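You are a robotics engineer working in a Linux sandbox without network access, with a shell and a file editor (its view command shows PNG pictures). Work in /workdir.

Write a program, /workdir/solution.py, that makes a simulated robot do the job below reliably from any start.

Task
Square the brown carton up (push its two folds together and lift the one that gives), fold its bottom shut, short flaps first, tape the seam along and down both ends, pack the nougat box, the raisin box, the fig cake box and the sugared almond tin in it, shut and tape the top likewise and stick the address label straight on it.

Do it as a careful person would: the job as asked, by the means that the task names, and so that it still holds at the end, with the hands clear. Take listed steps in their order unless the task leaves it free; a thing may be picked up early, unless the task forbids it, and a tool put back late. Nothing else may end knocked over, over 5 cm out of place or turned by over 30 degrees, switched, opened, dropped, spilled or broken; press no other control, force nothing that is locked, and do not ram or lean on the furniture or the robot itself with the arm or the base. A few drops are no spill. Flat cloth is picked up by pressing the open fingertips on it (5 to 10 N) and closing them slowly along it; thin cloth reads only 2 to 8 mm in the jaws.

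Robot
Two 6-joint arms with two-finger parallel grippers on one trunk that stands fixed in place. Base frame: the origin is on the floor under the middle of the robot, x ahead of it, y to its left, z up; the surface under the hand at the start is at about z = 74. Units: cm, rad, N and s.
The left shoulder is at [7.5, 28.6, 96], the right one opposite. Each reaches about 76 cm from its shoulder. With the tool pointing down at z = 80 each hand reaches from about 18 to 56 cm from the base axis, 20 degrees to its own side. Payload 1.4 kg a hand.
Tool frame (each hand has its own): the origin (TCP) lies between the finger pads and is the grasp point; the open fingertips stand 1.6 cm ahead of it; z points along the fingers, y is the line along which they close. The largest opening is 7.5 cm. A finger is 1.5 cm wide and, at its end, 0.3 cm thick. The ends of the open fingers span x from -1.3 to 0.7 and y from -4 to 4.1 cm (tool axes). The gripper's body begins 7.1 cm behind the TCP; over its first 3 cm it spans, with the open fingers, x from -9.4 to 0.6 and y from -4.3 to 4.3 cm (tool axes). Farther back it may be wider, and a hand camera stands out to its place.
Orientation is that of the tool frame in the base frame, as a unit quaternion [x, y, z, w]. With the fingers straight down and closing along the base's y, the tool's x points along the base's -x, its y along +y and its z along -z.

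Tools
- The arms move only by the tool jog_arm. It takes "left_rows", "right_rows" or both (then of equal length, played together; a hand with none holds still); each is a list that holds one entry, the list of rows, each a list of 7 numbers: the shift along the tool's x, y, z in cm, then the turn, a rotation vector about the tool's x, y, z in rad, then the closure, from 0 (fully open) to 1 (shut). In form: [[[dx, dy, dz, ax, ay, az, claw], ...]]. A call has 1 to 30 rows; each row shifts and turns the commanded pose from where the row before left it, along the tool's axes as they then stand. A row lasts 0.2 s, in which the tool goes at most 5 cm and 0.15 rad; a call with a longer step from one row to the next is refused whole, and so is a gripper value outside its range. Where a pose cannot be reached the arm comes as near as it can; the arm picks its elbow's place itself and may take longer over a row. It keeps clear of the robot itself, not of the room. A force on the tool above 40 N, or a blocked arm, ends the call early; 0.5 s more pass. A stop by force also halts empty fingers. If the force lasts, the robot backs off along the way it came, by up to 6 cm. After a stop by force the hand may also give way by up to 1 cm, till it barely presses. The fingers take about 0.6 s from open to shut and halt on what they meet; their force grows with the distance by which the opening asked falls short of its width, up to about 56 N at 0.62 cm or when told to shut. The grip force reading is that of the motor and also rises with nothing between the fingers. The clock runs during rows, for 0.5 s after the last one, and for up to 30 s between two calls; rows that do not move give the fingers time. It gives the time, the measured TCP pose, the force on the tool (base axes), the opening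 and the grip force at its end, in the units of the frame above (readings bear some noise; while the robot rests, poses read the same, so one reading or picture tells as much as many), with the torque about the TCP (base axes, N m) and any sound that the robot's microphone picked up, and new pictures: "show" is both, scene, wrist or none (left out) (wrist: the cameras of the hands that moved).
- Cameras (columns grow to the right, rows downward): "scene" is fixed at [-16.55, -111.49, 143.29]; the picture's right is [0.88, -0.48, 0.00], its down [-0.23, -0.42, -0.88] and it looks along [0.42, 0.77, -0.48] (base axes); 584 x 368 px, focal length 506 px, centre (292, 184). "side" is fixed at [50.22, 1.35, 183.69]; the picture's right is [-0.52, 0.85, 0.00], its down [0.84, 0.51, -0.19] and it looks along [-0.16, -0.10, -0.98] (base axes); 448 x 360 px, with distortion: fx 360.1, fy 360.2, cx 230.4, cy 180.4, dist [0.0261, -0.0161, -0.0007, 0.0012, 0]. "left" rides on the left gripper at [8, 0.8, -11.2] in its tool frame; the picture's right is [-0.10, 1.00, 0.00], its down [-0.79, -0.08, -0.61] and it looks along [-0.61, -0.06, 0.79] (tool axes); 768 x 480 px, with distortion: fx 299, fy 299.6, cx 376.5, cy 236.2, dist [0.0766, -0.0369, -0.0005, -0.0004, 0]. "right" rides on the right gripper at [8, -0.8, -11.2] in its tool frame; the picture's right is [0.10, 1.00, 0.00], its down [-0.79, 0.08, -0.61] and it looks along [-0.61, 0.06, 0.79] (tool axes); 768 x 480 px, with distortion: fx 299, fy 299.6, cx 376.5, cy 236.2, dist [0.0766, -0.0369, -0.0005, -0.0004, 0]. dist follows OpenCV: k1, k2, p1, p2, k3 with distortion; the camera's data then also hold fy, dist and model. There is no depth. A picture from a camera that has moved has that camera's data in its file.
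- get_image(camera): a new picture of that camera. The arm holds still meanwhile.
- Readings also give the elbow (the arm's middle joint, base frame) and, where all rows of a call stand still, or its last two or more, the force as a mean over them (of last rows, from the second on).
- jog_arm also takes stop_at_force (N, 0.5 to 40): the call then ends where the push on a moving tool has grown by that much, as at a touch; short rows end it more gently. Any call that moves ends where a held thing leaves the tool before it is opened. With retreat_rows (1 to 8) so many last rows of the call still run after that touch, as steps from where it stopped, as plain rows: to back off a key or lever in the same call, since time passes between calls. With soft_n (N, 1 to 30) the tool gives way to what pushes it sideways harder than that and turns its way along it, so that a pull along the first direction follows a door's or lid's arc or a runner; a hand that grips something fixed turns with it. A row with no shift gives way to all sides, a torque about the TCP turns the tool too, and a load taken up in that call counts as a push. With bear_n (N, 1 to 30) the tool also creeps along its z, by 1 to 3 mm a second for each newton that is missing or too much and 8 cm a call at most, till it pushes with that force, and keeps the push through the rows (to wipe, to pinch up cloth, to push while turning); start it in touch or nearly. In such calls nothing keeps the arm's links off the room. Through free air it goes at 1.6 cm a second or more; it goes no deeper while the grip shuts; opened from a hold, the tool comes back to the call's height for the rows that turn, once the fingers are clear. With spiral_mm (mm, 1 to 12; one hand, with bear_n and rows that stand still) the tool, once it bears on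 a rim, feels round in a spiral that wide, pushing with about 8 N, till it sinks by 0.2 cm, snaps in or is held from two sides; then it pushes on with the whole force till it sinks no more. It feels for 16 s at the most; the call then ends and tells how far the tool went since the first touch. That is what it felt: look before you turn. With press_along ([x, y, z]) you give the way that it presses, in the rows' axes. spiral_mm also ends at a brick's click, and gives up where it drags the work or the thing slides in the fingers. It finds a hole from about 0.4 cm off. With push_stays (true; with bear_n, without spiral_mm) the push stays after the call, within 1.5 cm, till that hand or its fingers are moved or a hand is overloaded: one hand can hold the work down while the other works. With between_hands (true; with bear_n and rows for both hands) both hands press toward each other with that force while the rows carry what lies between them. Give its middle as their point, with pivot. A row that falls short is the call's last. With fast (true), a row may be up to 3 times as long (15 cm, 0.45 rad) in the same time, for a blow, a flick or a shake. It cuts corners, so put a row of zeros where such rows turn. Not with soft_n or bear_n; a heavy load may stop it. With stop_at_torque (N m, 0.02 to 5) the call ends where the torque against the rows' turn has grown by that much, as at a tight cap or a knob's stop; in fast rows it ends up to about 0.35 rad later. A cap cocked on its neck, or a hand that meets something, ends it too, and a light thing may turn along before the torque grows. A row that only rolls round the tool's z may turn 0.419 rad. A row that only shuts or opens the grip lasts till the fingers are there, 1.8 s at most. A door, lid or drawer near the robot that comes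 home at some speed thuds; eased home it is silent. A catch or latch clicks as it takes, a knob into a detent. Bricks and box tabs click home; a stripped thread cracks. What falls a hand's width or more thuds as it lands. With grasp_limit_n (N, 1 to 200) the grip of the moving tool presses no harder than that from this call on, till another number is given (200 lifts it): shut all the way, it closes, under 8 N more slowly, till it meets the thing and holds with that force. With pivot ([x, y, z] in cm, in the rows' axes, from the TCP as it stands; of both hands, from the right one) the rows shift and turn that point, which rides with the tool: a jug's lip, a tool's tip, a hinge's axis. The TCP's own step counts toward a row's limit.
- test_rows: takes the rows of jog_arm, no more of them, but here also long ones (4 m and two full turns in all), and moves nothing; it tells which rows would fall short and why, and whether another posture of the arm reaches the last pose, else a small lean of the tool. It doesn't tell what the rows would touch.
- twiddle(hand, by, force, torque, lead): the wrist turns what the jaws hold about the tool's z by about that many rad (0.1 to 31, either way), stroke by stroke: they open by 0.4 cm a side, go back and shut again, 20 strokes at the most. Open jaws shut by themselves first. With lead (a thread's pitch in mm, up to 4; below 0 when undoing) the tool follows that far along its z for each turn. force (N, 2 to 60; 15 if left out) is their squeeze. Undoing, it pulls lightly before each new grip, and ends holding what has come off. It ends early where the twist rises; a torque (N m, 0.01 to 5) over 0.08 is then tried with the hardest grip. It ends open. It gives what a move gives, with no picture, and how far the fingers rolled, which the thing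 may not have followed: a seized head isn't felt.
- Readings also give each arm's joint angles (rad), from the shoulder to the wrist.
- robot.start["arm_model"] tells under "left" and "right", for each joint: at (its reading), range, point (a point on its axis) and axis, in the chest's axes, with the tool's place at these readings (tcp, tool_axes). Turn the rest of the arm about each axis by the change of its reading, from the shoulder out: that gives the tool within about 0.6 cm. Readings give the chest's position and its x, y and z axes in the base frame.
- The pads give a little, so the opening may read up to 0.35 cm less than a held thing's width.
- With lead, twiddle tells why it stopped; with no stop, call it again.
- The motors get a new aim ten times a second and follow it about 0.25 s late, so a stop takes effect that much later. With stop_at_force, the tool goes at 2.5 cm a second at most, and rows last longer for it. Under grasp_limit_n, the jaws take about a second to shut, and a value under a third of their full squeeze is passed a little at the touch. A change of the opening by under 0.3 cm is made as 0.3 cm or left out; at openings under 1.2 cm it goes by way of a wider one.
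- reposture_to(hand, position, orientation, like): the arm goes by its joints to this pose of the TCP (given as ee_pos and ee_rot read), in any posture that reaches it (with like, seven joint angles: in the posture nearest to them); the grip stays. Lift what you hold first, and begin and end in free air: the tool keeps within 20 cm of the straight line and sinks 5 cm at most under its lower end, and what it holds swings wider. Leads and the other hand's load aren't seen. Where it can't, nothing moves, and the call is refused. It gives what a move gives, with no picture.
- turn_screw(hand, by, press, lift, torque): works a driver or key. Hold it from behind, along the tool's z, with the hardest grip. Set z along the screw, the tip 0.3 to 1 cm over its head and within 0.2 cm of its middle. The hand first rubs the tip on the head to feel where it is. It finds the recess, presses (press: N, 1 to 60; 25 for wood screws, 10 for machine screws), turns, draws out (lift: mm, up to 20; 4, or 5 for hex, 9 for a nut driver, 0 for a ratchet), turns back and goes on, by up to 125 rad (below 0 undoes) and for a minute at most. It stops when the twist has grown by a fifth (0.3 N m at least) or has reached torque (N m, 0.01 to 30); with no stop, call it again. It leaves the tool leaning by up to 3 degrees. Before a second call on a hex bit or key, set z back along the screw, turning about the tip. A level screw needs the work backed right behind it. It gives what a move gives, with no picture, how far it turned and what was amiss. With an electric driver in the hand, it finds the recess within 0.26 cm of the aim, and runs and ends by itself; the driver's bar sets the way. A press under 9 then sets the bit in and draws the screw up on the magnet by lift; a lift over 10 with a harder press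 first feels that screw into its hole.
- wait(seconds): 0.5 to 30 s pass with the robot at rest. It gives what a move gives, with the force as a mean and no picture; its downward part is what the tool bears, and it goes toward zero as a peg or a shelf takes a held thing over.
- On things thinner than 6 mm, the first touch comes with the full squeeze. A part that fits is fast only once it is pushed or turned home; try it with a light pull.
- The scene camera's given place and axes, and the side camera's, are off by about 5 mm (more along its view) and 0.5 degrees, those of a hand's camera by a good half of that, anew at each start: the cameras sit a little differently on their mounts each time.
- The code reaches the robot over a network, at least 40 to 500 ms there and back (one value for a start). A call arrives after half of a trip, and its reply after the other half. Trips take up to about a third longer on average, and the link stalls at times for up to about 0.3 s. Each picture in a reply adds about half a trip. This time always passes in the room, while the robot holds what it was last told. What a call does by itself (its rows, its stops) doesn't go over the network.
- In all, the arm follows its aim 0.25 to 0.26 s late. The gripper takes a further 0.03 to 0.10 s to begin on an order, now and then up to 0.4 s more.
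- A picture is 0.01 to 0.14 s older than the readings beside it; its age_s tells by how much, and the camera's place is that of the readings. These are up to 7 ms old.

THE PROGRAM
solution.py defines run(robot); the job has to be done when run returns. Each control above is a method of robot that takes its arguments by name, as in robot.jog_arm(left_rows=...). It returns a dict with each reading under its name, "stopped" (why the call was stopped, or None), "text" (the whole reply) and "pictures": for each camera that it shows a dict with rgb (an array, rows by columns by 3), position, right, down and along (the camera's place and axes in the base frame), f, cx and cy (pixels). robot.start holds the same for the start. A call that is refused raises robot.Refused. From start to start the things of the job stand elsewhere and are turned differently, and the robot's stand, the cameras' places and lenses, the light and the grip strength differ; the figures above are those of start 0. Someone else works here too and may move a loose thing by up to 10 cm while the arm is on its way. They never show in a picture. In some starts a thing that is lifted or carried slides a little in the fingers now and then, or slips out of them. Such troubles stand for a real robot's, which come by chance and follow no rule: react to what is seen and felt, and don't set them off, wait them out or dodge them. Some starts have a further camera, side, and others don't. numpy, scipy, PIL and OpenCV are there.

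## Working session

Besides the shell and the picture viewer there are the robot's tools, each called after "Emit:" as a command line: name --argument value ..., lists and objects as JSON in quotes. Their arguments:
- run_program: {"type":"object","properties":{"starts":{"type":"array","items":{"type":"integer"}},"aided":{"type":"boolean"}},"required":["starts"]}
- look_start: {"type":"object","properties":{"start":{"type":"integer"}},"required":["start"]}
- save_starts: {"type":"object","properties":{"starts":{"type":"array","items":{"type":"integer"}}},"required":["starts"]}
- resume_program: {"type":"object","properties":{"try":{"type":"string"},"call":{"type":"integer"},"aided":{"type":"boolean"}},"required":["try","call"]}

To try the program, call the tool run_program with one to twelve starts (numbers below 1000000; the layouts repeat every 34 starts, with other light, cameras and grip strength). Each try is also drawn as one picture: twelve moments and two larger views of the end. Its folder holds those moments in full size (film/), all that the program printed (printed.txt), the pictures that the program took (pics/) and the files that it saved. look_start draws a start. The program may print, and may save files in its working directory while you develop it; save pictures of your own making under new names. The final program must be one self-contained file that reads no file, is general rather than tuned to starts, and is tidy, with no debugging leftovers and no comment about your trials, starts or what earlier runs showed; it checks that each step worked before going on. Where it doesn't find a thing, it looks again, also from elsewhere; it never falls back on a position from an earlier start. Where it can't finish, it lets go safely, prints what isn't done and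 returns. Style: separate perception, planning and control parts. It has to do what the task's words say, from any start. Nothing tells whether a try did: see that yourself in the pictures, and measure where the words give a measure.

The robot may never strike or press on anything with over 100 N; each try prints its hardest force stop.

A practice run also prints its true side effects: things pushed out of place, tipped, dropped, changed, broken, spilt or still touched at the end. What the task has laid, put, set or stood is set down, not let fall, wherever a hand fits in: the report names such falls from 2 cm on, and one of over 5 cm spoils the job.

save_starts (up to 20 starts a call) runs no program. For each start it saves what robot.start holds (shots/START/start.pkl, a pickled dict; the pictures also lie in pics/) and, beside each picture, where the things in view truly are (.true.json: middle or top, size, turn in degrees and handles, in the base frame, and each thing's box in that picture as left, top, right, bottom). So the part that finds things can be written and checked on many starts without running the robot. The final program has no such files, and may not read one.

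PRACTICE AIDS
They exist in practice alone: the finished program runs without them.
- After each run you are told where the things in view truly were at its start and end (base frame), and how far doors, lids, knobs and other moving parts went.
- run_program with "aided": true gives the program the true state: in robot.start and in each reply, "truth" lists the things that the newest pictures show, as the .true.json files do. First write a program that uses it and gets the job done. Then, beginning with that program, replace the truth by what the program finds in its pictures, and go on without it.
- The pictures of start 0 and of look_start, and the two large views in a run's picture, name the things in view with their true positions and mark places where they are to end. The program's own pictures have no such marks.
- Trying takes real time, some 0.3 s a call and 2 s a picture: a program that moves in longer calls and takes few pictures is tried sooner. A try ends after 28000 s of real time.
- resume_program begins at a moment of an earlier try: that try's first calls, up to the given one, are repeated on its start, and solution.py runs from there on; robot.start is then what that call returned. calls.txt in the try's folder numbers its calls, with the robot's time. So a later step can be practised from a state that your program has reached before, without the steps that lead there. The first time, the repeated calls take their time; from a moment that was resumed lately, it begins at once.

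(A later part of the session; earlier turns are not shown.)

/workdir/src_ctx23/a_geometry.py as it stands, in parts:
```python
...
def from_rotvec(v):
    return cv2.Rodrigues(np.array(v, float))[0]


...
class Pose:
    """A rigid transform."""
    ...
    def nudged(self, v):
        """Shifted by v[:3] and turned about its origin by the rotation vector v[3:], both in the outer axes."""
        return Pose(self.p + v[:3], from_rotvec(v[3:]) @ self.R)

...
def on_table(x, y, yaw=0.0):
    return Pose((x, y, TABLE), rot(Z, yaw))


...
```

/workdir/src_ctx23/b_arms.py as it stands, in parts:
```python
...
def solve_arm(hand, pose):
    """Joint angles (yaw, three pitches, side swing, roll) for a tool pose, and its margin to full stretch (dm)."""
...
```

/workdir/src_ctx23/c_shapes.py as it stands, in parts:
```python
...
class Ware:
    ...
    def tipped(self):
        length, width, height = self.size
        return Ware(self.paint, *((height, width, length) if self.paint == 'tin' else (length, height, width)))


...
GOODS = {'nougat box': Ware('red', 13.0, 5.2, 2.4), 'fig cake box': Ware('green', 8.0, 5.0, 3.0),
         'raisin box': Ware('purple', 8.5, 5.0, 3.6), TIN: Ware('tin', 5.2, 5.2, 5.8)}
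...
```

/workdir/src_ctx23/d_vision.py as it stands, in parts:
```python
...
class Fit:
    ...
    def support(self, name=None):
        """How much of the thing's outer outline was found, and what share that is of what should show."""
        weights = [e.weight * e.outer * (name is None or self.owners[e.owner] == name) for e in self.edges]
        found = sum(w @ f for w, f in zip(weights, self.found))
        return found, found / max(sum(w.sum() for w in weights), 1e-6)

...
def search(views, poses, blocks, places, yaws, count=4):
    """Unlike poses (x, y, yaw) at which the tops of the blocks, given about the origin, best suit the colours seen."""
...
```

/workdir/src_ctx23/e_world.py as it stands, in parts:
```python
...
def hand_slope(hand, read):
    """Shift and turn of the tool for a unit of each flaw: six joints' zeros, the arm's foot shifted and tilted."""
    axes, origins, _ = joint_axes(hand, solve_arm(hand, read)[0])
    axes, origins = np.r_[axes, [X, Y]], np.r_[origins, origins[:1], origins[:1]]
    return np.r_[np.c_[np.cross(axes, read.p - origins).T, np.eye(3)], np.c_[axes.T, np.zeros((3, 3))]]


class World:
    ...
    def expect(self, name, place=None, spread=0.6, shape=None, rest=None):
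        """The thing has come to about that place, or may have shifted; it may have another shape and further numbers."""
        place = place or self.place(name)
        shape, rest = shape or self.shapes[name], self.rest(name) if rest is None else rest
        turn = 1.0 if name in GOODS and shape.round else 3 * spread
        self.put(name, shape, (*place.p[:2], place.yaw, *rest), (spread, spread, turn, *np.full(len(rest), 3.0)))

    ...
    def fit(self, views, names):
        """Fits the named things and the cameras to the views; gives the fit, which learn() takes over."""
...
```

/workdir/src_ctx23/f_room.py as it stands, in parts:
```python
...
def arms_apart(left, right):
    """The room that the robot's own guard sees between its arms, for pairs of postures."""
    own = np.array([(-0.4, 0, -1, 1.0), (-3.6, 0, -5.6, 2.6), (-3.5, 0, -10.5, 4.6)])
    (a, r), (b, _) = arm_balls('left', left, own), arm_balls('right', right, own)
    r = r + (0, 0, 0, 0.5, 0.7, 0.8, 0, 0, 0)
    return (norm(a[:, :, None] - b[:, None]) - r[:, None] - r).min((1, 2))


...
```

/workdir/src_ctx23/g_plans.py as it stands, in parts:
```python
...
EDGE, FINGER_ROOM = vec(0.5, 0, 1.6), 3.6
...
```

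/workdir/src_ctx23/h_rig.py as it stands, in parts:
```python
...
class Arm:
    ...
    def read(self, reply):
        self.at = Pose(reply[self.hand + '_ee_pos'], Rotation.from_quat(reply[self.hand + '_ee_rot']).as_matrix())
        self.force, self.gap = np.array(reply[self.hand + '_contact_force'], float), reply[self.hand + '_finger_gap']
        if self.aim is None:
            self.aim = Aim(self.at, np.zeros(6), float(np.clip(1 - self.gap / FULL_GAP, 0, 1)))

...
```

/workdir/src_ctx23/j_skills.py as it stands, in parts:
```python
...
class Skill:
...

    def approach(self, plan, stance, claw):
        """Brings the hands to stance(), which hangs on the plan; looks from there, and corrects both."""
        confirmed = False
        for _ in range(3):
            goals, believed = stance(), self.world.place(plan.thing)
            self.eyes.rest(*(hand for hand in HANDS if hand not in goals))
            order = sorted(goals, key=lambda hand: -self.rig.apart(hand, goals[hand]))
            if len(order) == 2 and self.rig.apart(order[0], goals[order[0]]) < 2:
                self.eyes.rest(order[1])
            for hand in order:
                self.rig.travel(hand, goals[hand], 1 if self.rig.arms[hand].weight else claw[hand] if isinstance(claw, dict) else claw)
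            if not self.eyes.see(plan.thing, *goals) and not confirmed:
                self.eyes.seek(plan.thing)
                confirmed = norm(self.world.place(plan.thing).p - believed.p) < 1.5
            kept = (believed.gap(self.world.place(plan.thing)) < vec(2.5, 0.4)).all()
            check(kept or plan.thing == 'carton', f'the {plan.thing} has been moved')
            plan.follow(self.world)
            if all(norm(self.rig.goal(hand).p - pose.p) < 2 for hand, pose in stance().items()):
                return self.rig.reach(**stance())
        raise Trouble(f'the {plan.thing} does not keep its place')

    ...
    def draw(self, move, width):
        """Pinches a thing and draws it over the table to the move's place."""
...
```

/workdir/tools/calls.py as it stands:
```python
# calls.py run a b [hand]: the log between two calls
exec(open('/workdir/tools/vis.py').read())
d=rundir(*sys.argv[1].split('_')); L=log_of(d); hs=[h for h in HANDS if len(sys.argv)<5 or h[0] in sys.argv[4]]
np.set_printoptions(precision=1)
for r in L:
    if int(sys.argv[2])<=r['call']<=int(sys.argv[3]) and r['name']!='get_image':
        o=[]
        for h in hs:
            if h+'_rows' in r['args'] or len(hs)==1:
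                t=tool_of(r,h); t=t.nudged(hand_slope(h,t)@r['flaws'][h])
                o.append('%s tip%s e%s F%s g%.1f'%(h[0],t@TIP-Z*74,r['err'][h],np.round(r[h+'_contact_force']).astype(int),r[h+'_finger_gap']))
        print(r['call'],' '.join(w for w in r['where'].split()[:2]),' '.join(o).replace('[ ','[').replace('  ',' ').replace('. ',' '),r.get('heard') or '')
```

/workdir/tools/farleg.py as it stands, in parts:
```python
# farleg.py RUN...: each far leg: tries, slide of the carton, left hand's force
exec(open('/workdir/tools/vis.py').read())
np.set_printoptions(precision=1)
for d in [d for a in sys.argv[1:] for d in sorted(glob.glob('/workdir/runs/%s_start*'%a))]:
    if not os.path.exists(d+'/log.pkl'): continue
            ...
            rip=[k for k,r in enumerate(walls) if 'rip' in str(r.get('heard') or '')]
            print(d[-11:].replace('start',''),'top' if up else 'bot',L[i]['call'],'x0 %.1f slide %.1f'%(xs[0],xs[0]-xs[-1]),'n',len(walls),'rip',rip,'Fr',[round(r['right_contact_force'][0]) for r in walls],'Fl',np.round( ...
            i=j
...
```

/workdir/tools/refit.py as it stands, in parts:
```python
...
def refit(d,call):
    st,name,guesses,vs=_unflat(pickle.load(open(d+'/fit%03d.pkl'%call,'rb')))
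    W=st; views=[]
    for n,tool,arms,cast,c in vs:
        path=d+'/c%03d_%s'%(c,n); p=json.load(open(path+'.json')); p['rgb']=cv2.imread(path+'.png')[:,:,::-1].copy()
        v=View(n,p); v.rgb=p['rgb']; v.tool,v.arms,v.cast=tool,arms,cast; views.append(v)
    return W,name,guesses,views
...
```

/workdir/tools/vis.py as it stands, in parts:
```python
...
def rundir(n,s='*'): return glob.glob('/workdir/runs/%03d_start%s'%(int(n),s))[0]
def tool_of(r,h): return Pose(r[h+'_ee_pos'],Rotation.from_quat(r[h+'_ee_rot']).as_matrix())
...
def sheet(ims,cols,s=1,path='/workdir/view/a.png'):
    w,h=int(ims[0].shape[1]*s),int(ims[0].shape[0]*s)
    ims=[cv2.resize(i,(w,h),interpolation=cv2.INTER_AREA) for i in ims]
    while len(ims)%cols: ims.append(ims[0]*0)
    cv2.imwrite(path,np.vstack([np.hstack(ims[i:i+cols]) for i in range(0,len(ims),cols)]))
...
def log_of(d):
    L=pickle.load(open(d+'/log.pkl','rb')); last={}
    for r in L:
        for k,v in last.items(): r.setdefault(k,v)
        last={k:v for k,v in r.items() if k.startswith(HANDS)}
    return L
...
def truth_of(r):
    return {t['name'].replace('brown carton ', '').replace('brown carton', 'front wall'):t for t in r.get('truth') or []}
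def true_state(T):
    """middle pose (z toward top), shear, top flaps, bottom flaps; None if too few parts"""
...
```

```bash
cd /workdir; grep -n "EDGE" src/a_*.py src/b_*.py src/g_*.py | head -3; cat > /tmp/a.py <<'E'
exec(open('/workdir/tools/vis.py').read())
np.set_printoptions(precision=1)
out=[]
tl=lambda r:(lambda t:t.nudged(hand_slope('left',t)@r['flaws']['left']))(tool_of(r,'left'))
for d in [d for a in ('120','121','123') for d in sorted(glob.glob('/workdir/runs/%s_start*'%a))]:
    if not os.path.exists(d+'/log.pkl'): continue
    L=log_of(d)
    for i,r in enumerate(L):
        if r['where'].startswith('tape:') and r['name']=='jog_arm' and L[i-1]['where'].startswith('approach') :
            j=i
            while L[j]['where'].startswith('tape:'): j+=1
            a,b=tl(L[i-1]),tl(L[j-1]); F=np.array(L[j-1]['left_contact_force'])
            out.append((F[1]-F[0],d[-11:].replace('start',''),'z%.0f'%(b@EDGE)[2],'tilt %.1f %.1f'%tuple(np.degrees(np.arccos(-t.R[2,2])) for t in (a,b)),'roll %.1f'%np.degrees(np.arcsin(a.R[2,1])),'n%d'%(j-i),[np.round(L[k]['left_contact_force']).astype(int).tolist() for k in range(i,j)][-3:]))
for o in sorted(out): print('%.0f'%o[0],*o[1:])
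E
python3 /tmp/a.py | awk 'NR%2==0' | cut -c1-120
```

```text
src/g_plans.py:6:EDGE, FINGER_ROOM = vec(0.5, 0, 1.6), 3.6
src/g_plans.py:452:        pose = self.place @ tip_at((self.weigh_x - back, aside, self.hinge + z), down(self.weigh_yaw, self.weigh_tilt), EDGE)
src/g_plans.py:453:        return Push(pose, -Z * force, EDGE)
-1 120_92 z91 tilt 47.5 46.4 roll 0.3 n5 [[-1, -1, 7], [-2, 2, 5], [0, -1, 13]]
-1 120_69 z91 tilt 47.7 45.9 roll 0.5 n4 [[0, 0, 6], [-1, 2, 6], [0, 0, 13]]
-0 123_72 z91 tilt 47.6 46.3 roll 0.4 n4 [[-1, 0, 7], [0, 2, 6], [0, 0, 12]]
-0 123_29 z84 tilt 48.0 45.8 roll -0.3 n4 [[-1, 1, 7], [-2, 2, 5], [-1, -1, 9]]
0 121_13 z91 tilt 47.9 46.1 roll 0.5 n4 [[0, -1, 8], [-1, 2, 6], [0, 0, 11]]
0 123_29 z91 tilt 48.1 46.5 roll -0.1 n4 [[-1, 0, 8], [-1, 2, 6], [0, 0, 11]]
1 121_61 z91 tilt 47.6 45.8 roll 0.0 n4 [[0, -1, 8], [-1, 2, 6], [0, 0, 10]]
1 121_21 z91 tilt 48.3 45.8 roll -0.2 n4 [[0, 0, 7], [-2, 2, 5], [-1, 0, 13]]
1 123_25 z91 tilt 47.7 45.6 roll 0.1 n4 [[0, -2, 8], [0, 1, 5], [-1, 0, 12]]
2 120_61 z91 tilt 47.9 45.8 roll 0.2 n5 [[-1, 2, 5], [0, 0, 12], [-1, 1, 10]]
2 123_87 z91 tilt 47.9 45.3 roll -0.3 n4 [[0, -1, 7], [0, 0, 5], [-1, 1, 11]]
3 120_60 z84 tilt 47.9 45.2 roll -0.1 n5 [[-1, 1, 5], [0, -1, 10], [-2, 0, 10]]
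3 123_31 z84 tilt 47.5 44.9 roll 0.4 n5 [[0, 2, 5], [-1, 1, 10], [-2, 1, 10]]
4 120_92 z84 tilt 47.8 44.3 roll -0.1 n5 [[-2, 0, 6], [0, 0, 10], [-1, 2, 10]]
4 123_31 z91 tilt 47.9 44.8 roll 0.4 n5 [[-2, 2, 5], [-1, 1, 11], [-2, 2, 10]]
4 121_17 z84 tilt 47.9 45.1 roll 0.2 n5 [[-2, 2, 5], [0, -1, 10], [-2, 2, 9]]
4 120_40 z91 tilt 48.2 45.0 roll 0.2 n5 [[-1, 2, 4], [0, 0, 12], [-3, 2, 11]]
4 121_45 z91 tilt 47.6 44.3 roll 0.1 n5 [[-2, 2, 6], [-1, 1, 12], [-2, 2, 11]]
5 120_45 z91 tilt 47.7 44.7 roll 0.2 n5 [[0, 1, 5], [-1, 0, 12], [-1, 3, 11]]
5 121_18 z91 tilt 48.0 45.6 roll 0.4 n5 [[-2, 2, 5], [-2, 1, 11], [-2, 2, 10]]
5 123_30 z84 tilt 48.0 45.0 roll -0.3 n5 [[-2, 2, 6], [-2, 2, 10], [-3, 2, 10]]
5 123_55 z91 tilt 47.8 44.0 roll -0.2 n5 [[-1, 2, 5], [0, 1, 9], [-3, 2, 11]]
5 123_55 z84 tilt 48.3 43.3 roll 0.0 n5 [[-2, 2, 6], [-1, 0, 10], [-2, 4, 10]]
6 121_39 z84 tilt 47.6 44.0 roll 0.3 n5 [[-2, 1, 5], [0, 0, 10], [-3, 2, 11]]
6 120_48 z91 tilt 48.1 44.9 roll -0.2 n5 [[-2, 2, 5], [-3, 2, 14], [-3, 3, 11]]
6 123_72 z84 tilt 47.5 44.3 roll 0.4 n5 [[-1, 2, 6], [0, -1, 9], [-3, 3, 11]]
7 121_22 z84 tilt 48.1 44.4 roll 0.3 n5 [[-1, 2, 4], [-1, 0, 10], [-3, 4, 11]]
7 23_110 z91 tilt 47.8 44.8 roll 0.2 n5 [[-2, 2, 4], [-2, 0, 11], [-4, 3, 11]]
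```

```bash
cd /workdir; python3 - <<'E'
exec(open('/workdir/tools/vis.py').read())
np.set_printoptions(precision=2)
tl=lambda r:(lambda t:t.nudged(hand_slope('left',t)@r['flaws']['left']))(tool_of(r,'left'))
for run,a,b in (('123_32',522,538),('123_28',456,466),('123_110',346,356),('123_55',389,399)):
    L=log_of(rundir(*run.split('_')))
    for r in L:
        if a<=r['call']<=b and r['name']=='jog_arm' and (r['call']<a+5 or r['call']>b-5):
            st=true_state(truth_of(r))
            print(run,r['call'],r['where'].split()[0][:8],tl(r)@EDGE-Z*74,'e',np.round(r['err']['left'],1),np.round(r['left_contact_force'],1),'c %.1f'%st[0].p[0])
E
```

```text
123_32 522 tape:271 [ 39.53 -12.83  20.91] e [ 0.   0.  -0.2] [-0.1 -1.1  2.5] c 46.0
123_32 523 tape:271 [ 39.19 -12.48  18.4 ] e [ 0.4 -0.3  0.7] [-0.3 -1.5  6.6] c 46.0
123_32 524 tape:271 [ 39.23 -12.45  18.37] e [ 0.3 -0.4  0.7] [-1.   0.6  5.1] c 46.0
123_32 525 tape:271 [ 39.23 -12.52  17.25] e [ 0.3 -0.3  0.1] [-0.2 -0.2 10.6] c 46.0
123_32 526 roll:268 [ 39.27 -12.52  17.26] e [ 0.3 -0.3  0.1] [-0.4  0.4  9.8] c 46.0
123_32 534 roll:268 [ 39.47 -12.54  17.28] e [ 0.1 -0.3  0.1] [-1.  -0.1  9.8] c 44.1
123_32 535 roll:268 [ 39.5  -12.54  17.28] e [ 0.  -0.3  0.1] [-0.5 -0.2  9.7] c 41.2
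123_32 536 roll:268 [ 39.56 -12.56  17.26] e [-0.  -0.2  0.1] [ 0.3 -0.1 10. ] c 38.6
123_32 537 roll:268 [ 39.58 -12.56  17.28] e [-0.  -0.2  0.1] [-0.7 -0.4 10.2] c 38.5
123_32 538 roll:268 [ 39.62 -12.58  17.3 ] e [-0.1 -0.2  0. ] [-0.3 -0.3 10.6] c 38.4
123_28 456 tape:271 [ 39.53 -14.9   20.87] e [ 0.   0.1 -0.1] [ 0.2 -1.7  2.5] c 46.0
123_28 457 tape:271 [ 39.18 -14.29  18.33] e [ 0.4 -0.5  0.8] [0.4 1.2 7.1] c 46.0
123_28 458 tape:271 [ 39.31 -14.51  18.31] e [ 0.2 -0.2  0.8] [-0.6  1.9  5.6] c 46.0
123_28 459 tape:271 [ 39.41 -14.73  17.16] e [ 0.1 -0.   0.2] [ 0.3  0.6 10.8] c 46.0
123_28 460 roll:268 [ 39.42 -14.74  17.17] e [ 0.1 -0.   0.2] [ 0.1  0.9 11.5] c 46.0
123_28 462 roll:268 [ 39.46 -14.76  17.17] e [0.1 0.  0.2] [ 0.   0.7 10.4] c 46.0
123_28 463 roll:268 [ 39.47 -14.78  17.16] e [0.1 0.  0.2] [ 0.7  0.4 10.7] c 45.7
123_28 464 roll:268 [ 39.5  -14.79  17.18] e [0.  0.  0.2] [-0.5  0.7  9.4] c 45.1
123_28 465 roll:268 [ 39.53 -14.83  17.21] e [0.  0.1 0.1] [0.2 0.2 9.4] c 44.9
123_28 466 roll:268 [ 39.55 -14.89  17.25] e [-0.   0.1  0.1] [-0.9  1.2 11.2] c 44.8
123_110 346 tape:271 [ 37.98 -11.5   18.35] e [ 0.3 -0.4  0.8] [0.  0.1 5.4] c 45.2
123_110 347 tape:271 [ 38.01 -11.46  18.33] e [ 0.3 -0.5  0.9] [-2.4  1.6  4.4] c 45.2
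123_110 348 tape:271 [ 37.9  -11.64  17.17] e [ 0.4 -0.3  0.2] [-1.8 -0.1 10.7] c 45.2
123_110 349 tape:271 [ 37.93 -11.66  17.17] e [ 0.3 -0.2  0.3] [-4.1  3.2 11.2] c 45.2
123_110 350 roll:268 [ 37.93 -11.66  17.18] e [ 0.3 -0.2  0.3] [-3.   2.4  9.8] c 45.2
123_110 352 roll:268 [ 37.94 -11.68  17.19] e [ 0.3 -0.2  0.2] [-3.   2.2 10.6] c 45.2
123_110 353 roll:268 [ 37.92 -11.71  17.18] e [ 0.3 -0.2  0.2] [-3.1  2.3 11.1] c 45.2
123_110 354 roll:268 [ 37.92 -11.72  17.18] e [ 0.3 -0.2  0.2] [-2.6  2.1 10.7] c 45.2
123_110 355 roll:268 [ 37.92 -11.72  17.18] e [ 0.3 -0.2  0.2] [-2.7  2.  10.3] c 45.2
123_110 356 roll:268 [ 37.92 -11.73  17.18] e [ 0.3 -0.2  0.2] [-2.4  1.9 10.9] c 45.2
123_55 389 tape:271 [ 37.88 -10.58  18.32] e [ 0.5 -0.8  0.8] [ 0.2 -0.3  6.5] c 45.0
123_55 390 tape:271 [ 37.89 -10.61  18.27] e [ 0.5 -0.8  0.9] [-1.4  1.7  4.6] c 45.0
123_55 391 tape:271 [ 37.9  -10.77  17.17] e [ 0.5 -0.6  0.2] [-0.4  0.9  9.4] c 45.0
123_55 392 tape:271 [ 38.03 -10.92  17.14] e [ 0.4 -0.4  0.2] [-3.   2.3 11.1] c 45.0
123_55 393 roll:268 [ 38.03 -10.93  17.15] e [ 0.4 -0.4  0.2] [-2.1  3.2 10.8] c 45.0
123_55 395 roll:268 [ 38.04 -10.95  17.15] e [ 0.4 -0.4  0.2] [-2.7  2.9 11. ] c 45.0
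123_55 396 roll:268 [ 38.03 -10.96  17.15] e [ 0.4 -0.4  0.2] [-3.1  3.2 10.7] c 45.0
123_55 397 roll:268 [ 38.03 -10.96  17.15] e [ 0.4 -0.4  0.2] [-2.5  2.3 11. ] c 45.0
123_55 398 roll:268 [ 38.03 -10.97  17.15] e [ 0.4 -0.4  0.2] [-3.   3.7 11.3] c 45.0
123_55 399 roll:268 [ 38.03 -10.97  17.15] e [ 0.4 -0.4  0.2] [-3.   3.2 10.6] c 45.0
```

```bash
cd /workdir; sed -n '90,143p' src/f_room.py; python3 tools/calls.py 123_55 1026 1037 lr | cut -c1-200; python3 - <<'E'
exec(open('/workdir/tools/vis.py').read())
L=log_of(rundir(123,55)); r=L[-1]; print(r['call'],r['name'],[k for k in r]); print(r.get('text','')[:600])
for k in (-2,-1): print(np.round(L[k].get('left_joint angles'),2),np.round(L[k].get('right_joint angles'),2), arms_apart(solve_arm('left',tool_of(L[k],'left'))[0],solve_arm('right',tool_of(L[k],'right'))[0]))
t=tool_of(L[-2],'left')
for i,row in enumerate(r['args']['left_rows'][0]):
    t=t@Pose(row[:3],from_rotvec(row[3:6]))
    if i%3==0: print(i,t.p,t.R[:,2],arms_apart(solve_arm('left',t)[0],solve_arm('right',tool_of(r,'right'))[0]))
E
```

```text
    def route(self, start, goal, spare):
        """Postures from start to goal that keep the spare room, save near ends that have less; None if none are found."""
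        ends = np.array([start, goal])
        spare = np.r_[np.minimum(spare, (1.0, 1.0, 3.0)), np.full(self.gaps(ends).shape[1] - 3, spare)]
        slack = np.minimum(self.gaps(ends) - 0.3, spare)
        weight = vec(40, 40, 30, 22, 18, 12)
        length = lambda a, b: norm((a - b) * weight)

        def advance(a, b):
            q = np.linspace(a, b, int(length(a, b) / 1.2) + 2)
            need = np.minimum(spare, (slack + 0.2 * length(q[:, None], ends)[..., None]).min(1))
            hit = np.flatnonzero((self.gaps(q) < need).any(1))
            return q[max(hit[0] - 2, 0)] if len(hit) else b

        if advance(start, goal) is goal:
            return [start, goal]
        random, trees = np.random.default_rng(1), [[[start]], [[goal]]]
        nearest = lambda tree, q: tree[length(np.array([branch[-1] for branch in tree]), q).argmin()]
        lifted = [solve_arm(self.hand, tool_pose(self.hand, q).shifted(Z * z))[0] for z in (4, 8, 13) for q in (goal, start)]
        for i in range(700):
            a, b = trees if i % 2 else trees[::-1]
            q = a[random.integers(len(a))][-1] + random.normal(size=6) / weight * random.choice([2, 5, 12])
            q = np.clip(lifted[i] if i < len(lifted) else q, JOINT_LOW + vec(1, 1, 5, 1, 1, 1) * 0.1, JOINT_HIGH - 0.1)
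            branch = nearest(a, q)
            q = advance(branch[-1], q)
            if length(q, branch[-1]) > 1:
                a.append(branch + [q])
                branch = nearest(b, q)
                met = advance(branch[-1], q)
                if met is q:
                    path = a[-1] + branch[::-1]
                    return shortened(path if i % 2 else path[::-1], lambda p, q: advance(p, q) is q, random)
                if length(met, branch[-1]) > 2:
                    b.append(branch + [met])
        return None

    def paced(self, path):
        """Tool readings, a row apart, along a path of postures; slower at its ends and where there is little room."""
        q = np.concatenate([np.linspace(a, b, 24, endpoint=False) for a, b in zip(path, path[1:])] + [path[-1:]])
        poses = [tool_pose(self.hand, angles) for angles in q]
        steps = np.c_[[a.gap(b) for a, b in zip(poses, poses[1:])], abs(np.diff(q, axis=0)).max(1)] / (4, 0.135, 0.16)
        cost = np.r_[0, np.cumsum(steps.max(1) / np.clip(self.gaps(q[1:])[:, 2:].min(1) / 6, 0.35, 1) + 1e-9)]
        marks = np.cumsum(np.r_[0.5, np.ones(max(math.ceil(cost[-1]) - 1, 0)), 0.5])
        at = marks / marks[-1] * cost[-1]
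        return [tool_pose(self.hand, angles) for angles in np.array([np.interp(at, cost, joint) for joint in q.T]).T]


def shortened(path, free, random):
    for _ in range(50):
        i, j = np.sort(random.uniform(0, len(path) - 1, 2))
        a, b = (path[int(t)] + (path[int(t) + 1] - path[int(t)]) * (t % 1) for t in (i, j))
        if int(j) > int(i) and free(a, b):
            path = path[:int(i) + 1] + [a, b] + path[int(j) + 1:]
    return path
1026 approach:2272 stick:2829 l tip[54.2 -8.4 18.6] e[-0  0  0.6] F[0 -1 0] g0.0 r tip[60.4 -17.3 14.2] e[0.1 -0  0.5] F[1 0 0] g0.0 
1027 stick:2830 run:3068 l tip[52.6 -8.3 11.2] e[-0.2 -0 -0.1] F[0 0 1] g0.0 
1028 stick:2830 run:3068 l tip[52.6 -8.3 11.2] e[-0.2 -0 -0.1] F[2 0 1] g0.0 
1029 stick:2830 run:3068 l tip[52.6 -8.3 11.2] e[-0.2 -0 -0.1] F[2 -1 0] g0.0 
1030 stick:2831 run:3068 r tip[60.1 -8.3 11.2] e[0.4 -0  0.3] F[0 -1 1] g0.0 
1031 stick:2831 run:3068 r tip[60.2 -8.3 10.8] e[0.4 -0  0.8] F[-3 -1 0] g0.0 
1032 stick:2831 run:3068 r tip[60.7 -8.2 11.8] e[-0.1 -0.1 -0.3] F[-2 -2 0] g0.0 
1033 stick:2832 run:3068 r tip[60.3 -8.3 10.4] e[0.3 0 0.4] F[0 0 4] g0.0 
1034 stick:2833 run:3068 r tip[58.6 -8.6 10.5] e[-0.6 0.4 0.2] F[3 1 4] g0.0 
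1035 stick:2835 run:3068 l tip[52.1 -8.3 11.2] e[0.3 -0.1 0.3] F[1 -1 -1] g1.1 
1036 stick:2836 run:3068 l tip[46.7 -8.3 13.7] e[0.1 0.3 0 ] F[1 -2 -2] g1.1 
1037 rest:2140 stick:2837 l tip[36.7 -30  13.2] e[0 0 0.] F[0 2 1] g1.1 
1037 jog_arm ['stopped', 'time', 'left_ee_pos', 'left_ee_rot', 'left_contact_force', 'left_torque', 'left_finger_gap', 'left_gripper_force', 'left_joint angles', 'left_elbow', 'left hand out of reach, approached as far as the arm can', 'right_ee_pos', 'right_ee_rot', 'right_contact_force', 'right_torque', 'right_finger_gap', 'right_gripper_force', 'right_joint angles', 'right_elbow', "left joints allow a turn about the tool's z of", 'chest position', 'chest axes', 'truth', 'call', 'name', 'args', 'where', 'real', 'err', 'flaws', 'left_mean force', 'right_mean force', "right joints allow a turn about the tool's z of"]

[ 1.03  0.83  0.    1.61 -0.21  2.44 -1.  ] [ 0.31  0.74  0.    1.39  0.33  1.2  -0.5 ] [6.06]
[ 1.32  1.2   0.    1.   -0.18  2.31 -1.31] [ 0.31  0.74  0.    1.39  0.33  1.2  -0.5 ] [8.43]
0 [45.71 -7.86 87.55] [ 0.92 -0.04 -0.39] [6.51]
3 [44.09 -8.63 87.36] [ 0.93  0.   -0.38] [7.73]
6 [41.63 -9.78 88.18] [ 0.94  0.06 -0.33] [9.39]
9 [ 37.68 -12.33  89.41] [ 0.96  0.1  -0.25] [11.96]
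12 [ 38.53 -16.22  86.16] [ 0.93 -0.06 -0.36] [11.88]
15 [ 39.8  -21.05  82.18] [ 0.86 -0.27 -0.44] [12.58]
18 [ 38.14 -27.08  83.77] [ 0.81 -0.45 -0.37] [10.91]
21 [ 31.95 -31.74  94.43] [ 0.84 -0.51 -0.17] [6.72]
24 [ 23.25 -34.83 101.46] [ 0.79 -0.6  -0.1 ] [9.84]
```

```bash
cd /workdir; cat tools/refit.py; ls runs/123_start87 | grep -E "^(c59|c60|fit5[89]|fit60)" | grep -v json | tr '\n' ' '; sed -n '/^class Fit/,/^def search/p' src/d_vision.py; python3 tools/pins.py 123_25 123_28 123_72 123_29 123_30 123_31 123_32 123_102 123_87 123_55 123_110 123_41 | cut -c1-170
```

```text
# refit.py run call [call..]: repeats the update of that call with the present code; draws into view/a.png
exec(open('/workdir/tools/vis.py').read())
def refit(d,call):
    st,name,guesses,vs=_unflat(pickle.load(open(d+'/fit%03d.pkl'%call,'rb')))
    W=st; views=[]
    for n,tool,arms,cast,c in vs:
        path=d+'/c%03d_%s'%(c,n); p=json.load(open(path+'.json')); p['rgb']=cv2.imread(path+'.png')[:,:,::-1].copy()
        v=View(n,p); v.rgb=p['rgb']; v.tool,v.arms,v.cast=tool,arms,cast; views.append(v)
    return W,name,guesses,views
if __name__=='__main__':
    d=rundir(*sys.argv[1].split('_')); ims=[]
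    for call in map(int,sys.argv[2:]):
        W,name,guesses,views=refit(d,call); t=time.time(); b=W.belief[name].copy(); f=W.update(views,name,guesses)
        print(call,name,b,'->',(W.belief[name],np.round(f.support(name),2)) if f else None,'%.1fs'%(time.time()-t))
        if f: ims+=[cv2.resize(draw(v,e,fd),(768,480)) for v,e,fd in zip(views,f.edges,f.found)]
    if ims: sheet(ims,2)
c590_left.png c593_left.png c594_right.png c595_scene.png c596_side.png c598_left.png c599_scene.png c600_side.png fit588.pkl fit596.pkl fit600.pkl class Fit:
    """The unknowns of a scene that best explain the edges in some views, with their covariance and the evidence."""

    def __init__(self, views, scene, mean, cov, starts=48):
        """scene(unknowns) gives the blocks and the pose of each view's camera; mean and cov are what is known before."""
        root, random = np.linalg.cholesky(cov), np.random.default_rng(0)
        state, steps, n = np.zeros(len(mean)), 0.02 * np.sqrt(np.diag(cov)), len(mean)
        for widest, count in ((2.6, starts), (0.8, starts // 4), (0.1, 1)):
            scenes = [scene(mean + root @ state + change) for change in np.r_[[np.zeros(n)], np.diag(steps)]]
            self.edges = [Edges(view, [(blocks, poses[i]) for blocks, poses in scenes], root / steps[:, None], widest)
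                          for i, view in enumerate(views)]
            guesses = random.normal(size=(count, n)) * widest / 2.6 * np.linspace(0, 1.4, count)[:, None]
            for blur in widest * vec(0.2, 0.14, 0.09, 0.06, 0.035, 0.02, 0.01, 0, 0):
                information, pull, scores = self.terms(guesses, blur)
                guesses = np.linalg.solve(information, (pull - state)[..., None])[..., 0]
            information, _, scores = self.terms(guesses, 0)
            scores -= 0.5 * norm(guesses + state) ** 2
            best = scores.argmax()
            state = state + guesses[best]
        self.mean, self.score, self.surprise = mean + root @ state, scores[best], abs(state).max()
        self.cov = root @ np.linalg.inv(np.eye(n) + (information[best] - np.eye(n)) / 4) @ root.T
        self.found = [e.matches(guesses[best][None], 1.5 * e.noise)[1][0] for e in self.edges]

    def terms(self, guesses, blur):
        """The normal equations and the score of each guess, with the edges matched within a window that wide."""
        count, n = guesses.shape
        information, pull, scores = np.tile(np.eye(n), (count, 1, 1)), np.zeros((count, n)), np.zeros(count)
        for e in self.edges:
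            window = np.hypot(e.noise, blur * norm(e.slope))
            offsets, fit = e.matches(guesses, window)
            weight = fit * e.weight / window ** 2
            information += (e.slope.T * weight[:, None]) @ e.slope
            pull += (weight * offsets) @ e.slope
            scores += fit @ e.weight
        return information, pull, scores

    def support(self, name=None):
        """How much of the thing's outer outline was found, and what share that is of what should show."""
        weights = [e.weight * e.outer * (name is None or self.owners[e.owner] == name) for e in self.edges]
        found = sum(w @ f for w, f in zip(weights, self.found))
        return found, found / max(sum(w.sum() for w in weights), 1e-6)

    def shows(self, name):
        amount, share = self.support(name)
        return amount > 5 and share > 0.42


def search(views, poses, blocks, places, yaws, count=4):
123_25 #108 at(50 -17 -11) y17.1 z0 -0.01 table x-14.63 z-0.03 F[-4  9], x-12.24 z0.00 F[-4 10] | skim -14.1/0.27 -13.8/0.27 -13.5/0.31 -13.2/0.38 -13.0/0.31 d(0.0 0.0 -0
123_25 #145 at(50 -17 -11) y16.9 z0 0.01 table x-14.35 z0.08 F[0 6], x-13.29 z0.00 F[-4  9] | skim -14.5/0.46 -14.5/0.75 -14.3/0.35 -14.1/0.21 -14.1/0.14 d(0.0 0.0 -0)
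123_25 #179 at(50 -17 -11) y16.9 z0 0.36 table x-14.46 z-0.29 F[-2  5], x-11.76 z0.00 F[-4  8] | skim -12.5/0.69 -12.5/0.36 -12.2/0.38 -11.9/0.34 -11.6/0.42 d(0.0 0.0 -0)
      right -18.1/0.43 -17.8/0.57 -17.8/0.48 -17.8/0.40 -17.7/0.38 -17.6/0.59 -14.6/9.92 -11.1/12.39 -19.2/7.08 d(0.6 -0.4 -2) sh72 L x-11.83 z-0.00 F[0 6]
123_28 #134 at(53 -29 -21) y16.4 z0 0.57 table x-14.40 z-0.79 F[-3  8], x-11.37 z0.00 F[0 6] | skim -12.5/1.76 -12.3/1.69 -12.0/1.69 -11.7/1.76 -11.4/1.70 d(0.0 0.0 0)
123_28 #172 at(53 -29 -21) y16.3 z0 0.04 table x-14.39 z-0.27 F[-3  7], x-11.72 z0.00 F[-4  9] | skim -12.7/0.29 -12.4/0.38 -12.1/0.35 -11.8/0.30 -11.6/0.33 d(0.0 0.0 0)
      right -18.4/0.34 -18.1/0.32 -18.1/0.28 -18.0/0.27 -18.0/0.27 -17.9/0.39 -14.6/9.49 -11.4/12.29 -19.6/6.68 d(0.8 0.1 -1) sh72 L x-11.72 z0.01 F[0 7]
123_72 #87 at(50 -12 -8) y16.5 z0 -0.18 table x-14.81 z-0.01 F[-3  7], x-12.94 z0.00 F[-4  9] | skim -14.4/0.76 -14.2/0.41 -13.9/0.36 -13.8/0.18 -13.8/0.16 d(0.0 0.0 0)
123_72 #123 at(50 -12 -8) y16.4 z0 0.59 table x-14.57 z-0.75 F[-4  8], x-11.32 z0.00 F[-4 10] | skim -13.2/-0.12 -13.0/-0.11 -12.6/-0.08 -12.3/0.01 -11.9/0.18 d(0.0 0.0 0
123_72 #163 at(50 -12 -9) y16.5 z0 -0.13 table x-14.57 z0.03 F[-5 10], x-12.93 z0.00 F[-5 11] | skim -14.3/0.14 -14.2/0.89 -14.2/0.42 -13.8/0.53 -13.5/0.60 d(0.0 0.0 -0)
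123_72 #199 at(50 -12 -9) y16.5 z0 0.22 table x-14.53 z-0.29 F[-2  8], x-11.81 z0.00 F[-4  9] | skim -12.7/0.42 -12.3/0.58 -11.8/0.82 -11.8/0.80 -12.0/0.43 d(0.0 0.0 -0)
      right -18.6/0.36 -18.4/0.39 -18.3/0.34 -18.3/0.33 -18.2/0.37 -18.2/0.47 -14.9/10.06 -11.9/12.48 -20.0/6.80 d(0.7 -0.0 -0) sh72 L x-11.83 z0.05 F[0 5]
123_29 #92 at(47 -25 -23) y15.7 z0 0.48 table x-14.44 z-0.26 F[-5 11], x-12.33 z0.00 F[-5 12] | skim -12.8/0.42 -12.5/0.55 -12.1/0.51 -12.1/0.40 -12.2/0.37 d(0.1 -0.0 -1)
      right -19.0/0.35 -18.7/0.28 -18.7/0.22 -18.6/0.18 -18.6/0.20 -18.6/0.29 -15.7/9.52 -12.2/12.33 -20.3/6.64 d(1.6 0.1 1) sh72 L x-12.34 z0.02 F[-2  8]
123_30 #127 at(52 -26 -21) y16.6 z0 0.23 table x-14.81 z-0.32 F[-3  8], x-12.31 z0.00 F[-1  8] | skim -13.1/0.52 -12.9/0.29 -12.5/0.33 -12.2/0.26 -12.1/0.32 d(0.0 -0.0 -0
      right -18.3/0.07 -17.9/0.00 -17.8/-0.03 -17.8/0.01 -17.8/0.04 -17.8/0.14 -14.8/9.34 -11.5/11.88 -19.5/6.42 d(0.7 0.1 -2) sh72 L x-12.28 z0.04 F[0 6]
123_31 #107 at(50 -19 -13) y16.0 z0 0.01 table x-14.42 z-0.24 F[-3  6], x-12.02 z0.00 F[-5 10] | skim -12.8/0.51 -12.5/0.34 -12.2/0.38 -11.9/0.39 -11.9/0.38 d(0.1 -0.0 -0
      right -18.6/0.27 -18.3/0.32 -18.3/0.29 -18.2/0.21 -18.2/0.17 -18.2/0.32 -14.9/9.52 -11.7/12.22 -19.8/6.56 d(0.7 0.1 -2) sh71 L x-11.98 z0.02 F[-2  6]
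123_32 #133 at(52 -8 -4) y16.9 z0 0.14 table x-14.52 z-0.24 F[-2  6], x-11.85 z0.00 F[-4 11] | skim -12.0/0.57 -11.9/0.58 -12.1/0.18 -11.8/0.27 -11.8/0.33 d(0.1 0.0 -0)
      right -18.0/-0.01 -17.8/0.01 -17.7/-0.02 -17.7/-0.06 -17.7/-0.09 -17.6/0.01 -14.2/9.73 -11.2/12.13 -19.4/6.61 d(0.8 0.3 -2) sh72 L x-11.91 z0.01 F[-2  8]
123_102 #94 at(48 -22 -15) y16.4 z0 0.02 table x-14.13 z-0.22 F[-2  7], x-11.60 z0.00 F[-4  9] | skim -12.9/0.27 -12.5/0.46 -12.2/0.48 -12.0/0.30 -11.6/0.47 d(-0.0 -0.0 -
      right -18.4/0.26 -18.0/0.25 -18.0/0.23 -18.0/0.19 -18.0/0.19 -17.9/0.22 -15.0/9.56 -11.6/12.26 -19.8/6.45 d(1.2 0.2 1) sh72 L x-11.63 z0.04 F[-1  6]
123_87 #126 at(51 -31 -21) y16.7 z0 0.27 table x-14.44 z-0.29 F[-5  9], x-11.84 z0.00 F[-4  9] | skim -12.8/0.38 -12.4/0.41 -12.1/0.27 -11.9/0.41 -11.8/0.25 d(0.0 0.0 -0)
      right -17.9/0.04 -17.7/0.15 -17.6/0.12 -17.6/0.11 -17.6/0.11 -17.6/0.13 -14.6/9.32 -11.4/12.15 -19.4/6.42 d(0.7 -0.1 -1) sh72 L x-11.83 z-0.01 F[-4 10]
123_55 #112 at(50 -11 -8) y16.7 z0 -0.12 table x-14.91 z-0.26 F[-3  7], x-11.97 z0.00 F[-2  9] | skim -13.2/0.27 -13.1/0.23 -12.6/0.30 -12.3/0.34 -11.9/0.49 d(0.0 0.0 -0)
      right -18.1/-0.01 -18.0/-0.02 -17.9/-0.00 -17.9/-0.08 -17.8/-0.03 -17.7/0.06 -15.3/9.24 -11.6/11.89 -19.7/6.31 d(0.5 0.0 -1) sh72 L x-12.01 z-0.00 F[0 5]
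123_110 #74 at(52 -11 -6) y15.9 z0 0.13 table x-14.70 z-0.19 F[-2  6], x-12.43 z0.00 F[-4 10] | skim -13.0/0.58 -12.7/0.38 -12.5/0.46 -12.3/0.44 -12.3/0.37 d(0.1 0.0 -1)
      right -18.9/0.21 -18.6/0.24 -18.3/0.32 -18.3/0.31 -18.2/0.26 -18.2/0.34 -14.8/9.59 -11.6/12.06 -19.7/6.61 d(0.5 -0.1 -3) sh70 L x-12.40 z0.01 F[-2  8]
123_41 #74 at(53 -32 -22) y16.8 z0 0.50 table x-14.22 z-0.31 F[-8 13], x-12.14 z0.00 F[-4  9] | skim -12.4/0.42 -12.1/0.46 -11.9/0.51 -11.9/0.59 -11.9/0.62 d(0.3 -0.4 -2)
      right -18.6/0.45 -18.3/0.63 -18.2/0.66 -18.2/0.63 -18.2/0.63 -18.2/0.74 -15.4/9.81 -11.9/12.68 -19.9/7.16 d(0.8 -0.6 -4) sh71 L x-12.15 z0.01 F[-3  9]
```

```bash
cd /workdir; python3 tools/calls.py 123_25 146 157 l | cut -c1-110; python3 tools/calls.py 123_72 165 177 l| cut -c1-110; python3 tools/calls.py 123_28 135 143 l| cut -c1-110; cat > /tmp/a.py <<'E'
exec(open('/workdir/tools/refit.py').read().split("if __name__")[0])
d=rundir(123,87); ims=[]
for call in (596,600):
    W0,name,guesses,views=refit(d,call)
    for shape in (GOODS[name],GOODS[name].tipped()):
        W=copy.deepcopy(W0); W.expect(name,on_table(39.1,16.6,12),1.5,shape,())
        f=W.fit(views,[name]); print(call,shape.size,f.numbers[name],np.round(f.support(name),2),'score %.1f'%f.score,[('%.1f/%.1f'%((e.weight*e.outer)@fd,(e.weight*e.outer).sum())) for e,fd in zip(f.edges,f.found)])
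        v=views[0]; im=draw(v,f.edges[0],f.found[0],2); c=f.edges[0].uv.mean(0)*2; ims.append(cv2.getRectSubPix(im,(400,300),(float(c[0]),float(c[1]))))
sheet(ims,2)
E
python3 /tmp/a.py
```

```text
146 press:2337 pin_rim:2340 l tip[40.9 1.7 3.1] e[-0.1 0.1 -0.2] F[0 0 6] g7.5 
147 pin_rim:2341 crack:2354 l tip[41.7 1.4 5.5] e[-0.6 0.4 -1 ] F[-1 0 -2] g7.5 
148 pin_rim:2342 crack:2354 l tip[41.6 1.3 5.8] e[-0.6 0.5 -1.3] F[0 0 1] g7.5 
149 pin_rim:2342 crack:2354 l tip[40.9 2  4 ] e[0.2 -0.2 0.4] F[1 -1 1] g7.5 
150 pin_rim:2342 crack:2354 l tip[40.9 2.2 3.2] e[0.2 -0.4 1 ] F[-3 2 7] g7.5 
151 pin_rim:2342 crack:2354 l tip[40.9 2.2 3.2] e[0.2 -0.4 0.8] F[-5 2 6] g7.5 
152 pin_rim:2342 crack:2354 l tip[40.7 2.2 3.6] e[0.4 -0.4 0.4] F[0 1 1] g7.5 
153 pin_rim:2342 crack:2354 l tip[40.7 2.2 3.9] e[0.3 -0.4 0.1] F[-2 -1 1] g7.5 
154 pin_rim:2342 crack:2354 l tip[40.9 2.2 3.5] e[0.4 -0.4 0.4] F[-1 0 1] g7.5 
155 pin_rim:2342 crack:2354 l tip[41.1 2.1 3.3] e[0.6 -0.5 0.5] F[0 -1 0] g7.5 
156 pin_rim:2342 crack:2354 l tip[41.2 2.2 3.2] e[0.8 -0.6 0.6] F[-1 0 0] g7.5 
157 press:2337 pin_rim:2344 l tip[42  2.1 3.1] e[0.6 -0.6 0.1] F[-4 3 9] g7.5 
165 pin_rim:2341 crack:2354 l tip[41.2 5.8 4.8] e[-0.2 0.2 -0.4] F[0 0 -1] g7.5 
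166 pin_rim:2342 crack:2354 l tip[41.4 5.8 5 ] e[-0.3 0.2 -0.6] F[-1 0 1] g7.5 
167 pin_rim:2342 crack:2354 l tip[41.4 5.7 4.9] e[-0.4 0.2 -0.5] F[2 0 1] g7.5 
168 pin_rim:2342 crack:2354 l tip[41.1 6  3.6] e[-0 -0.1 0.5] F[0 -1 2] g7.5 
169 pin_rim:2342 crack:2354 l tip[40.9 6  3.2] e[0.1 -0.1 0.7] F[0 0 1] g7.5 
170 pin_rim:2342 crack:2354 l tip[41  6  3.1] e[0.1 -0.1 0.5] F[-2 2 3] g7.5 
171 pin_rim:2342 crack:2354 l tip[41  6  3.1] e[0.1 -0  0.3] F[-4 2 5] g7.5 
172 pin_rim:2342 crack:2354 l tip[40.9 6.1 3.1] e[0.1 -0.2 0.7] F[-1 2 3] g7.5 
173 pin_rim:2342 crack:2354 l tip[41  6  3.8] e[0 -0 -0.1] F[0 0 0] g7.5 
174 pin_rim:2342 crack:2354 l tip[41.1 6  3.4] e[0.3 -0.1 0.2] F[-1 1 0] g7.5 
175 pin_rim:2342 crack:2354 l tip[41.4 5.9 3.5] e[0.2 -0.1 0.1] F[-1 0 1] g7.5 
176 pin_rim:2342 crack:2354 l tip[41.8 6  3.5] e[0.2 -0.1 0.1] F[-2 0 1] g7.5 
177 press:2337 pin_rim:2344 l tip[42.3 5.9 2.9] e[0.2 -0.2 0 ] F[-4 3 11] g7.4 
135 press:2337 pin_rim:2340 l tip[47.9 -9.6 2.8] e[-0  0  0.2] F[-3 1 8] g7.5 
136 pin_rim:2341 crack:2354 l tip[48.2 -9.7 4.5] e[-0.1 0.1 -0.2] F[0 0 -1] g7.5 
137 pin_rim:2342 crack:2354 l tip[48.2 -9.7 4.5] e[-0.1 0.1 -0.2] F[0 0 -2] g7.5 
138 pin_rim:2342 crack:2354 l tip[48.2 -9.7 4.6] e[-0.1 0.1 -0.2] F[0 0 -1] g7.5 
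139 pin_rim:2342 crack:2354 l tip[48.4 -10  4.8] e[-0.3 0.3 -0.7] F[-2 1 1] g7.5 
140 pin_rim:2342 crack:2354 l tip[48.2 -9.8 5.8] e[-0  0.1 -0.3] F[-1 0 1] g7.5 
141 pin_rim:2342 crack:2354 l tip[48.3 -9.9 5.1] e[0.1 0.1 0.3] F[-1 1 1] g7.5 
142 pin_rim:2342 crack:2354 l tip[48.6 -10  5.3] e[0.1 0.1 0 ] F[-1 1 1] g7.5 
143 pin_rim:2342 crack:2354 l tip[49 -10.1  5.4] e[0  0.1 -0 ] F[-1 0 1] g7.5 
596 (13.0, 5.2, 2.4) [39.66 16.51  9.94] [23.41  0.59] score 26.1 ['19.5/29.9', '0.0/0.0', '0.0/0.0', '3.9/9.9']
596 (13.0, 2.4, 5.2) [38.36 16.93  9.62] [23.53  0.6 ] score 25.5 ['18.3/29.9', '0.0/0.0', '0.0/0.0', '5.2/9.2']
600 (13.0, 5.2, 2.4) [39.07 16.88 10.34] [30.21  0.8 ] score 29.7 ['27.8/31.0', '0.0/0.0', '2.4/6.7']
600 (13.0, 2.4, 5.2) [39.61 16.03 10.57] [13.12  0.41] score 12.1 ['11.0/26.0', '0.0/0.0', '2.1/6.1']
```

```bash
cd /workdir; python3 tools/takes.py $(ls -d runs/12[013]_start* | sed 's/runs\///; s/start//' | grep -v "120_68\|120_39") 2>/dev/null > /tmp/takes.txt; wc -l /tmp/takes.txt; python3 - <<'E'
import re,collections
D=collections.defaultdict(list)
for l in open('/tmp/takes.txt'):
    m=re.search(r' (\w\w\w) tip.*yaw (-?\d+) .*tilt (\d+).*gap ([\d.]+)',l)
    if m: D[m[1],abs(int(m[2]))>7 and m[1]!='sug'].append(float(m[4]))
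for k,v in sorted(D.items()): print(k,sorted(collections.Counter(v).items()))
E
python3 - <<'E'
exec(open('/workdir/tools/vis.py').read())
g=[]
for d in sorted(glob.glob('/workdir/runs/12[13]_start*')):
    for r in log_of(d):
        if r['name']=='jog_arm' and 'take_gun' in r['where'] and r['args'].get('grasp_limit_n')==200: g.append(round(r['right_finger_gap'],2))
print(sorted(g))
E
```

```text
224 /tmp/takes.txt
('fig', False) [(0.0, 1), (3.4, 1), (4.8, 44), (4.9, 8), (7.5, 1)]
('fig', True) [(4.8, 5), (4.9, 5), (5.0, 1)]
('nou', False) [(0.0, 1), (0.1, 1), (5.0, 10), (5.1, 27)]
('nou', True) [(0.0, 2), (0.1, 1), (3.8, 1), (3.9, 1), (5.0, 1), (5.1, 6), (5.2, 9), (5.4, 1), (5.7, 1)]
('rai', False) [(4.9, 24), (5.0, 5)]
('rai', True) [(4.9, 7), (5.0, 6)]
('sug', False) [(4.9, 6), (5.0, 32), (5.1, 16)]
[2.17, 2.17, 2.17, 2.17, 2.17, 2.17, 2.17, 2.17, 2.17, 2.18, 2.18, 2.18, 2.18, 2.18, 2.18, 2.18, 2.18, 2.18, 2.18, 2.18, 2.18, 2.18, 2.18, 2.18, 2.18, 2.18, 2.18, 2.18, 2.18, 2.18, 2.18, 2.19, 2.19, 2.19, 2.19, 2.2, 2.2, 2.2, 2.2]
```

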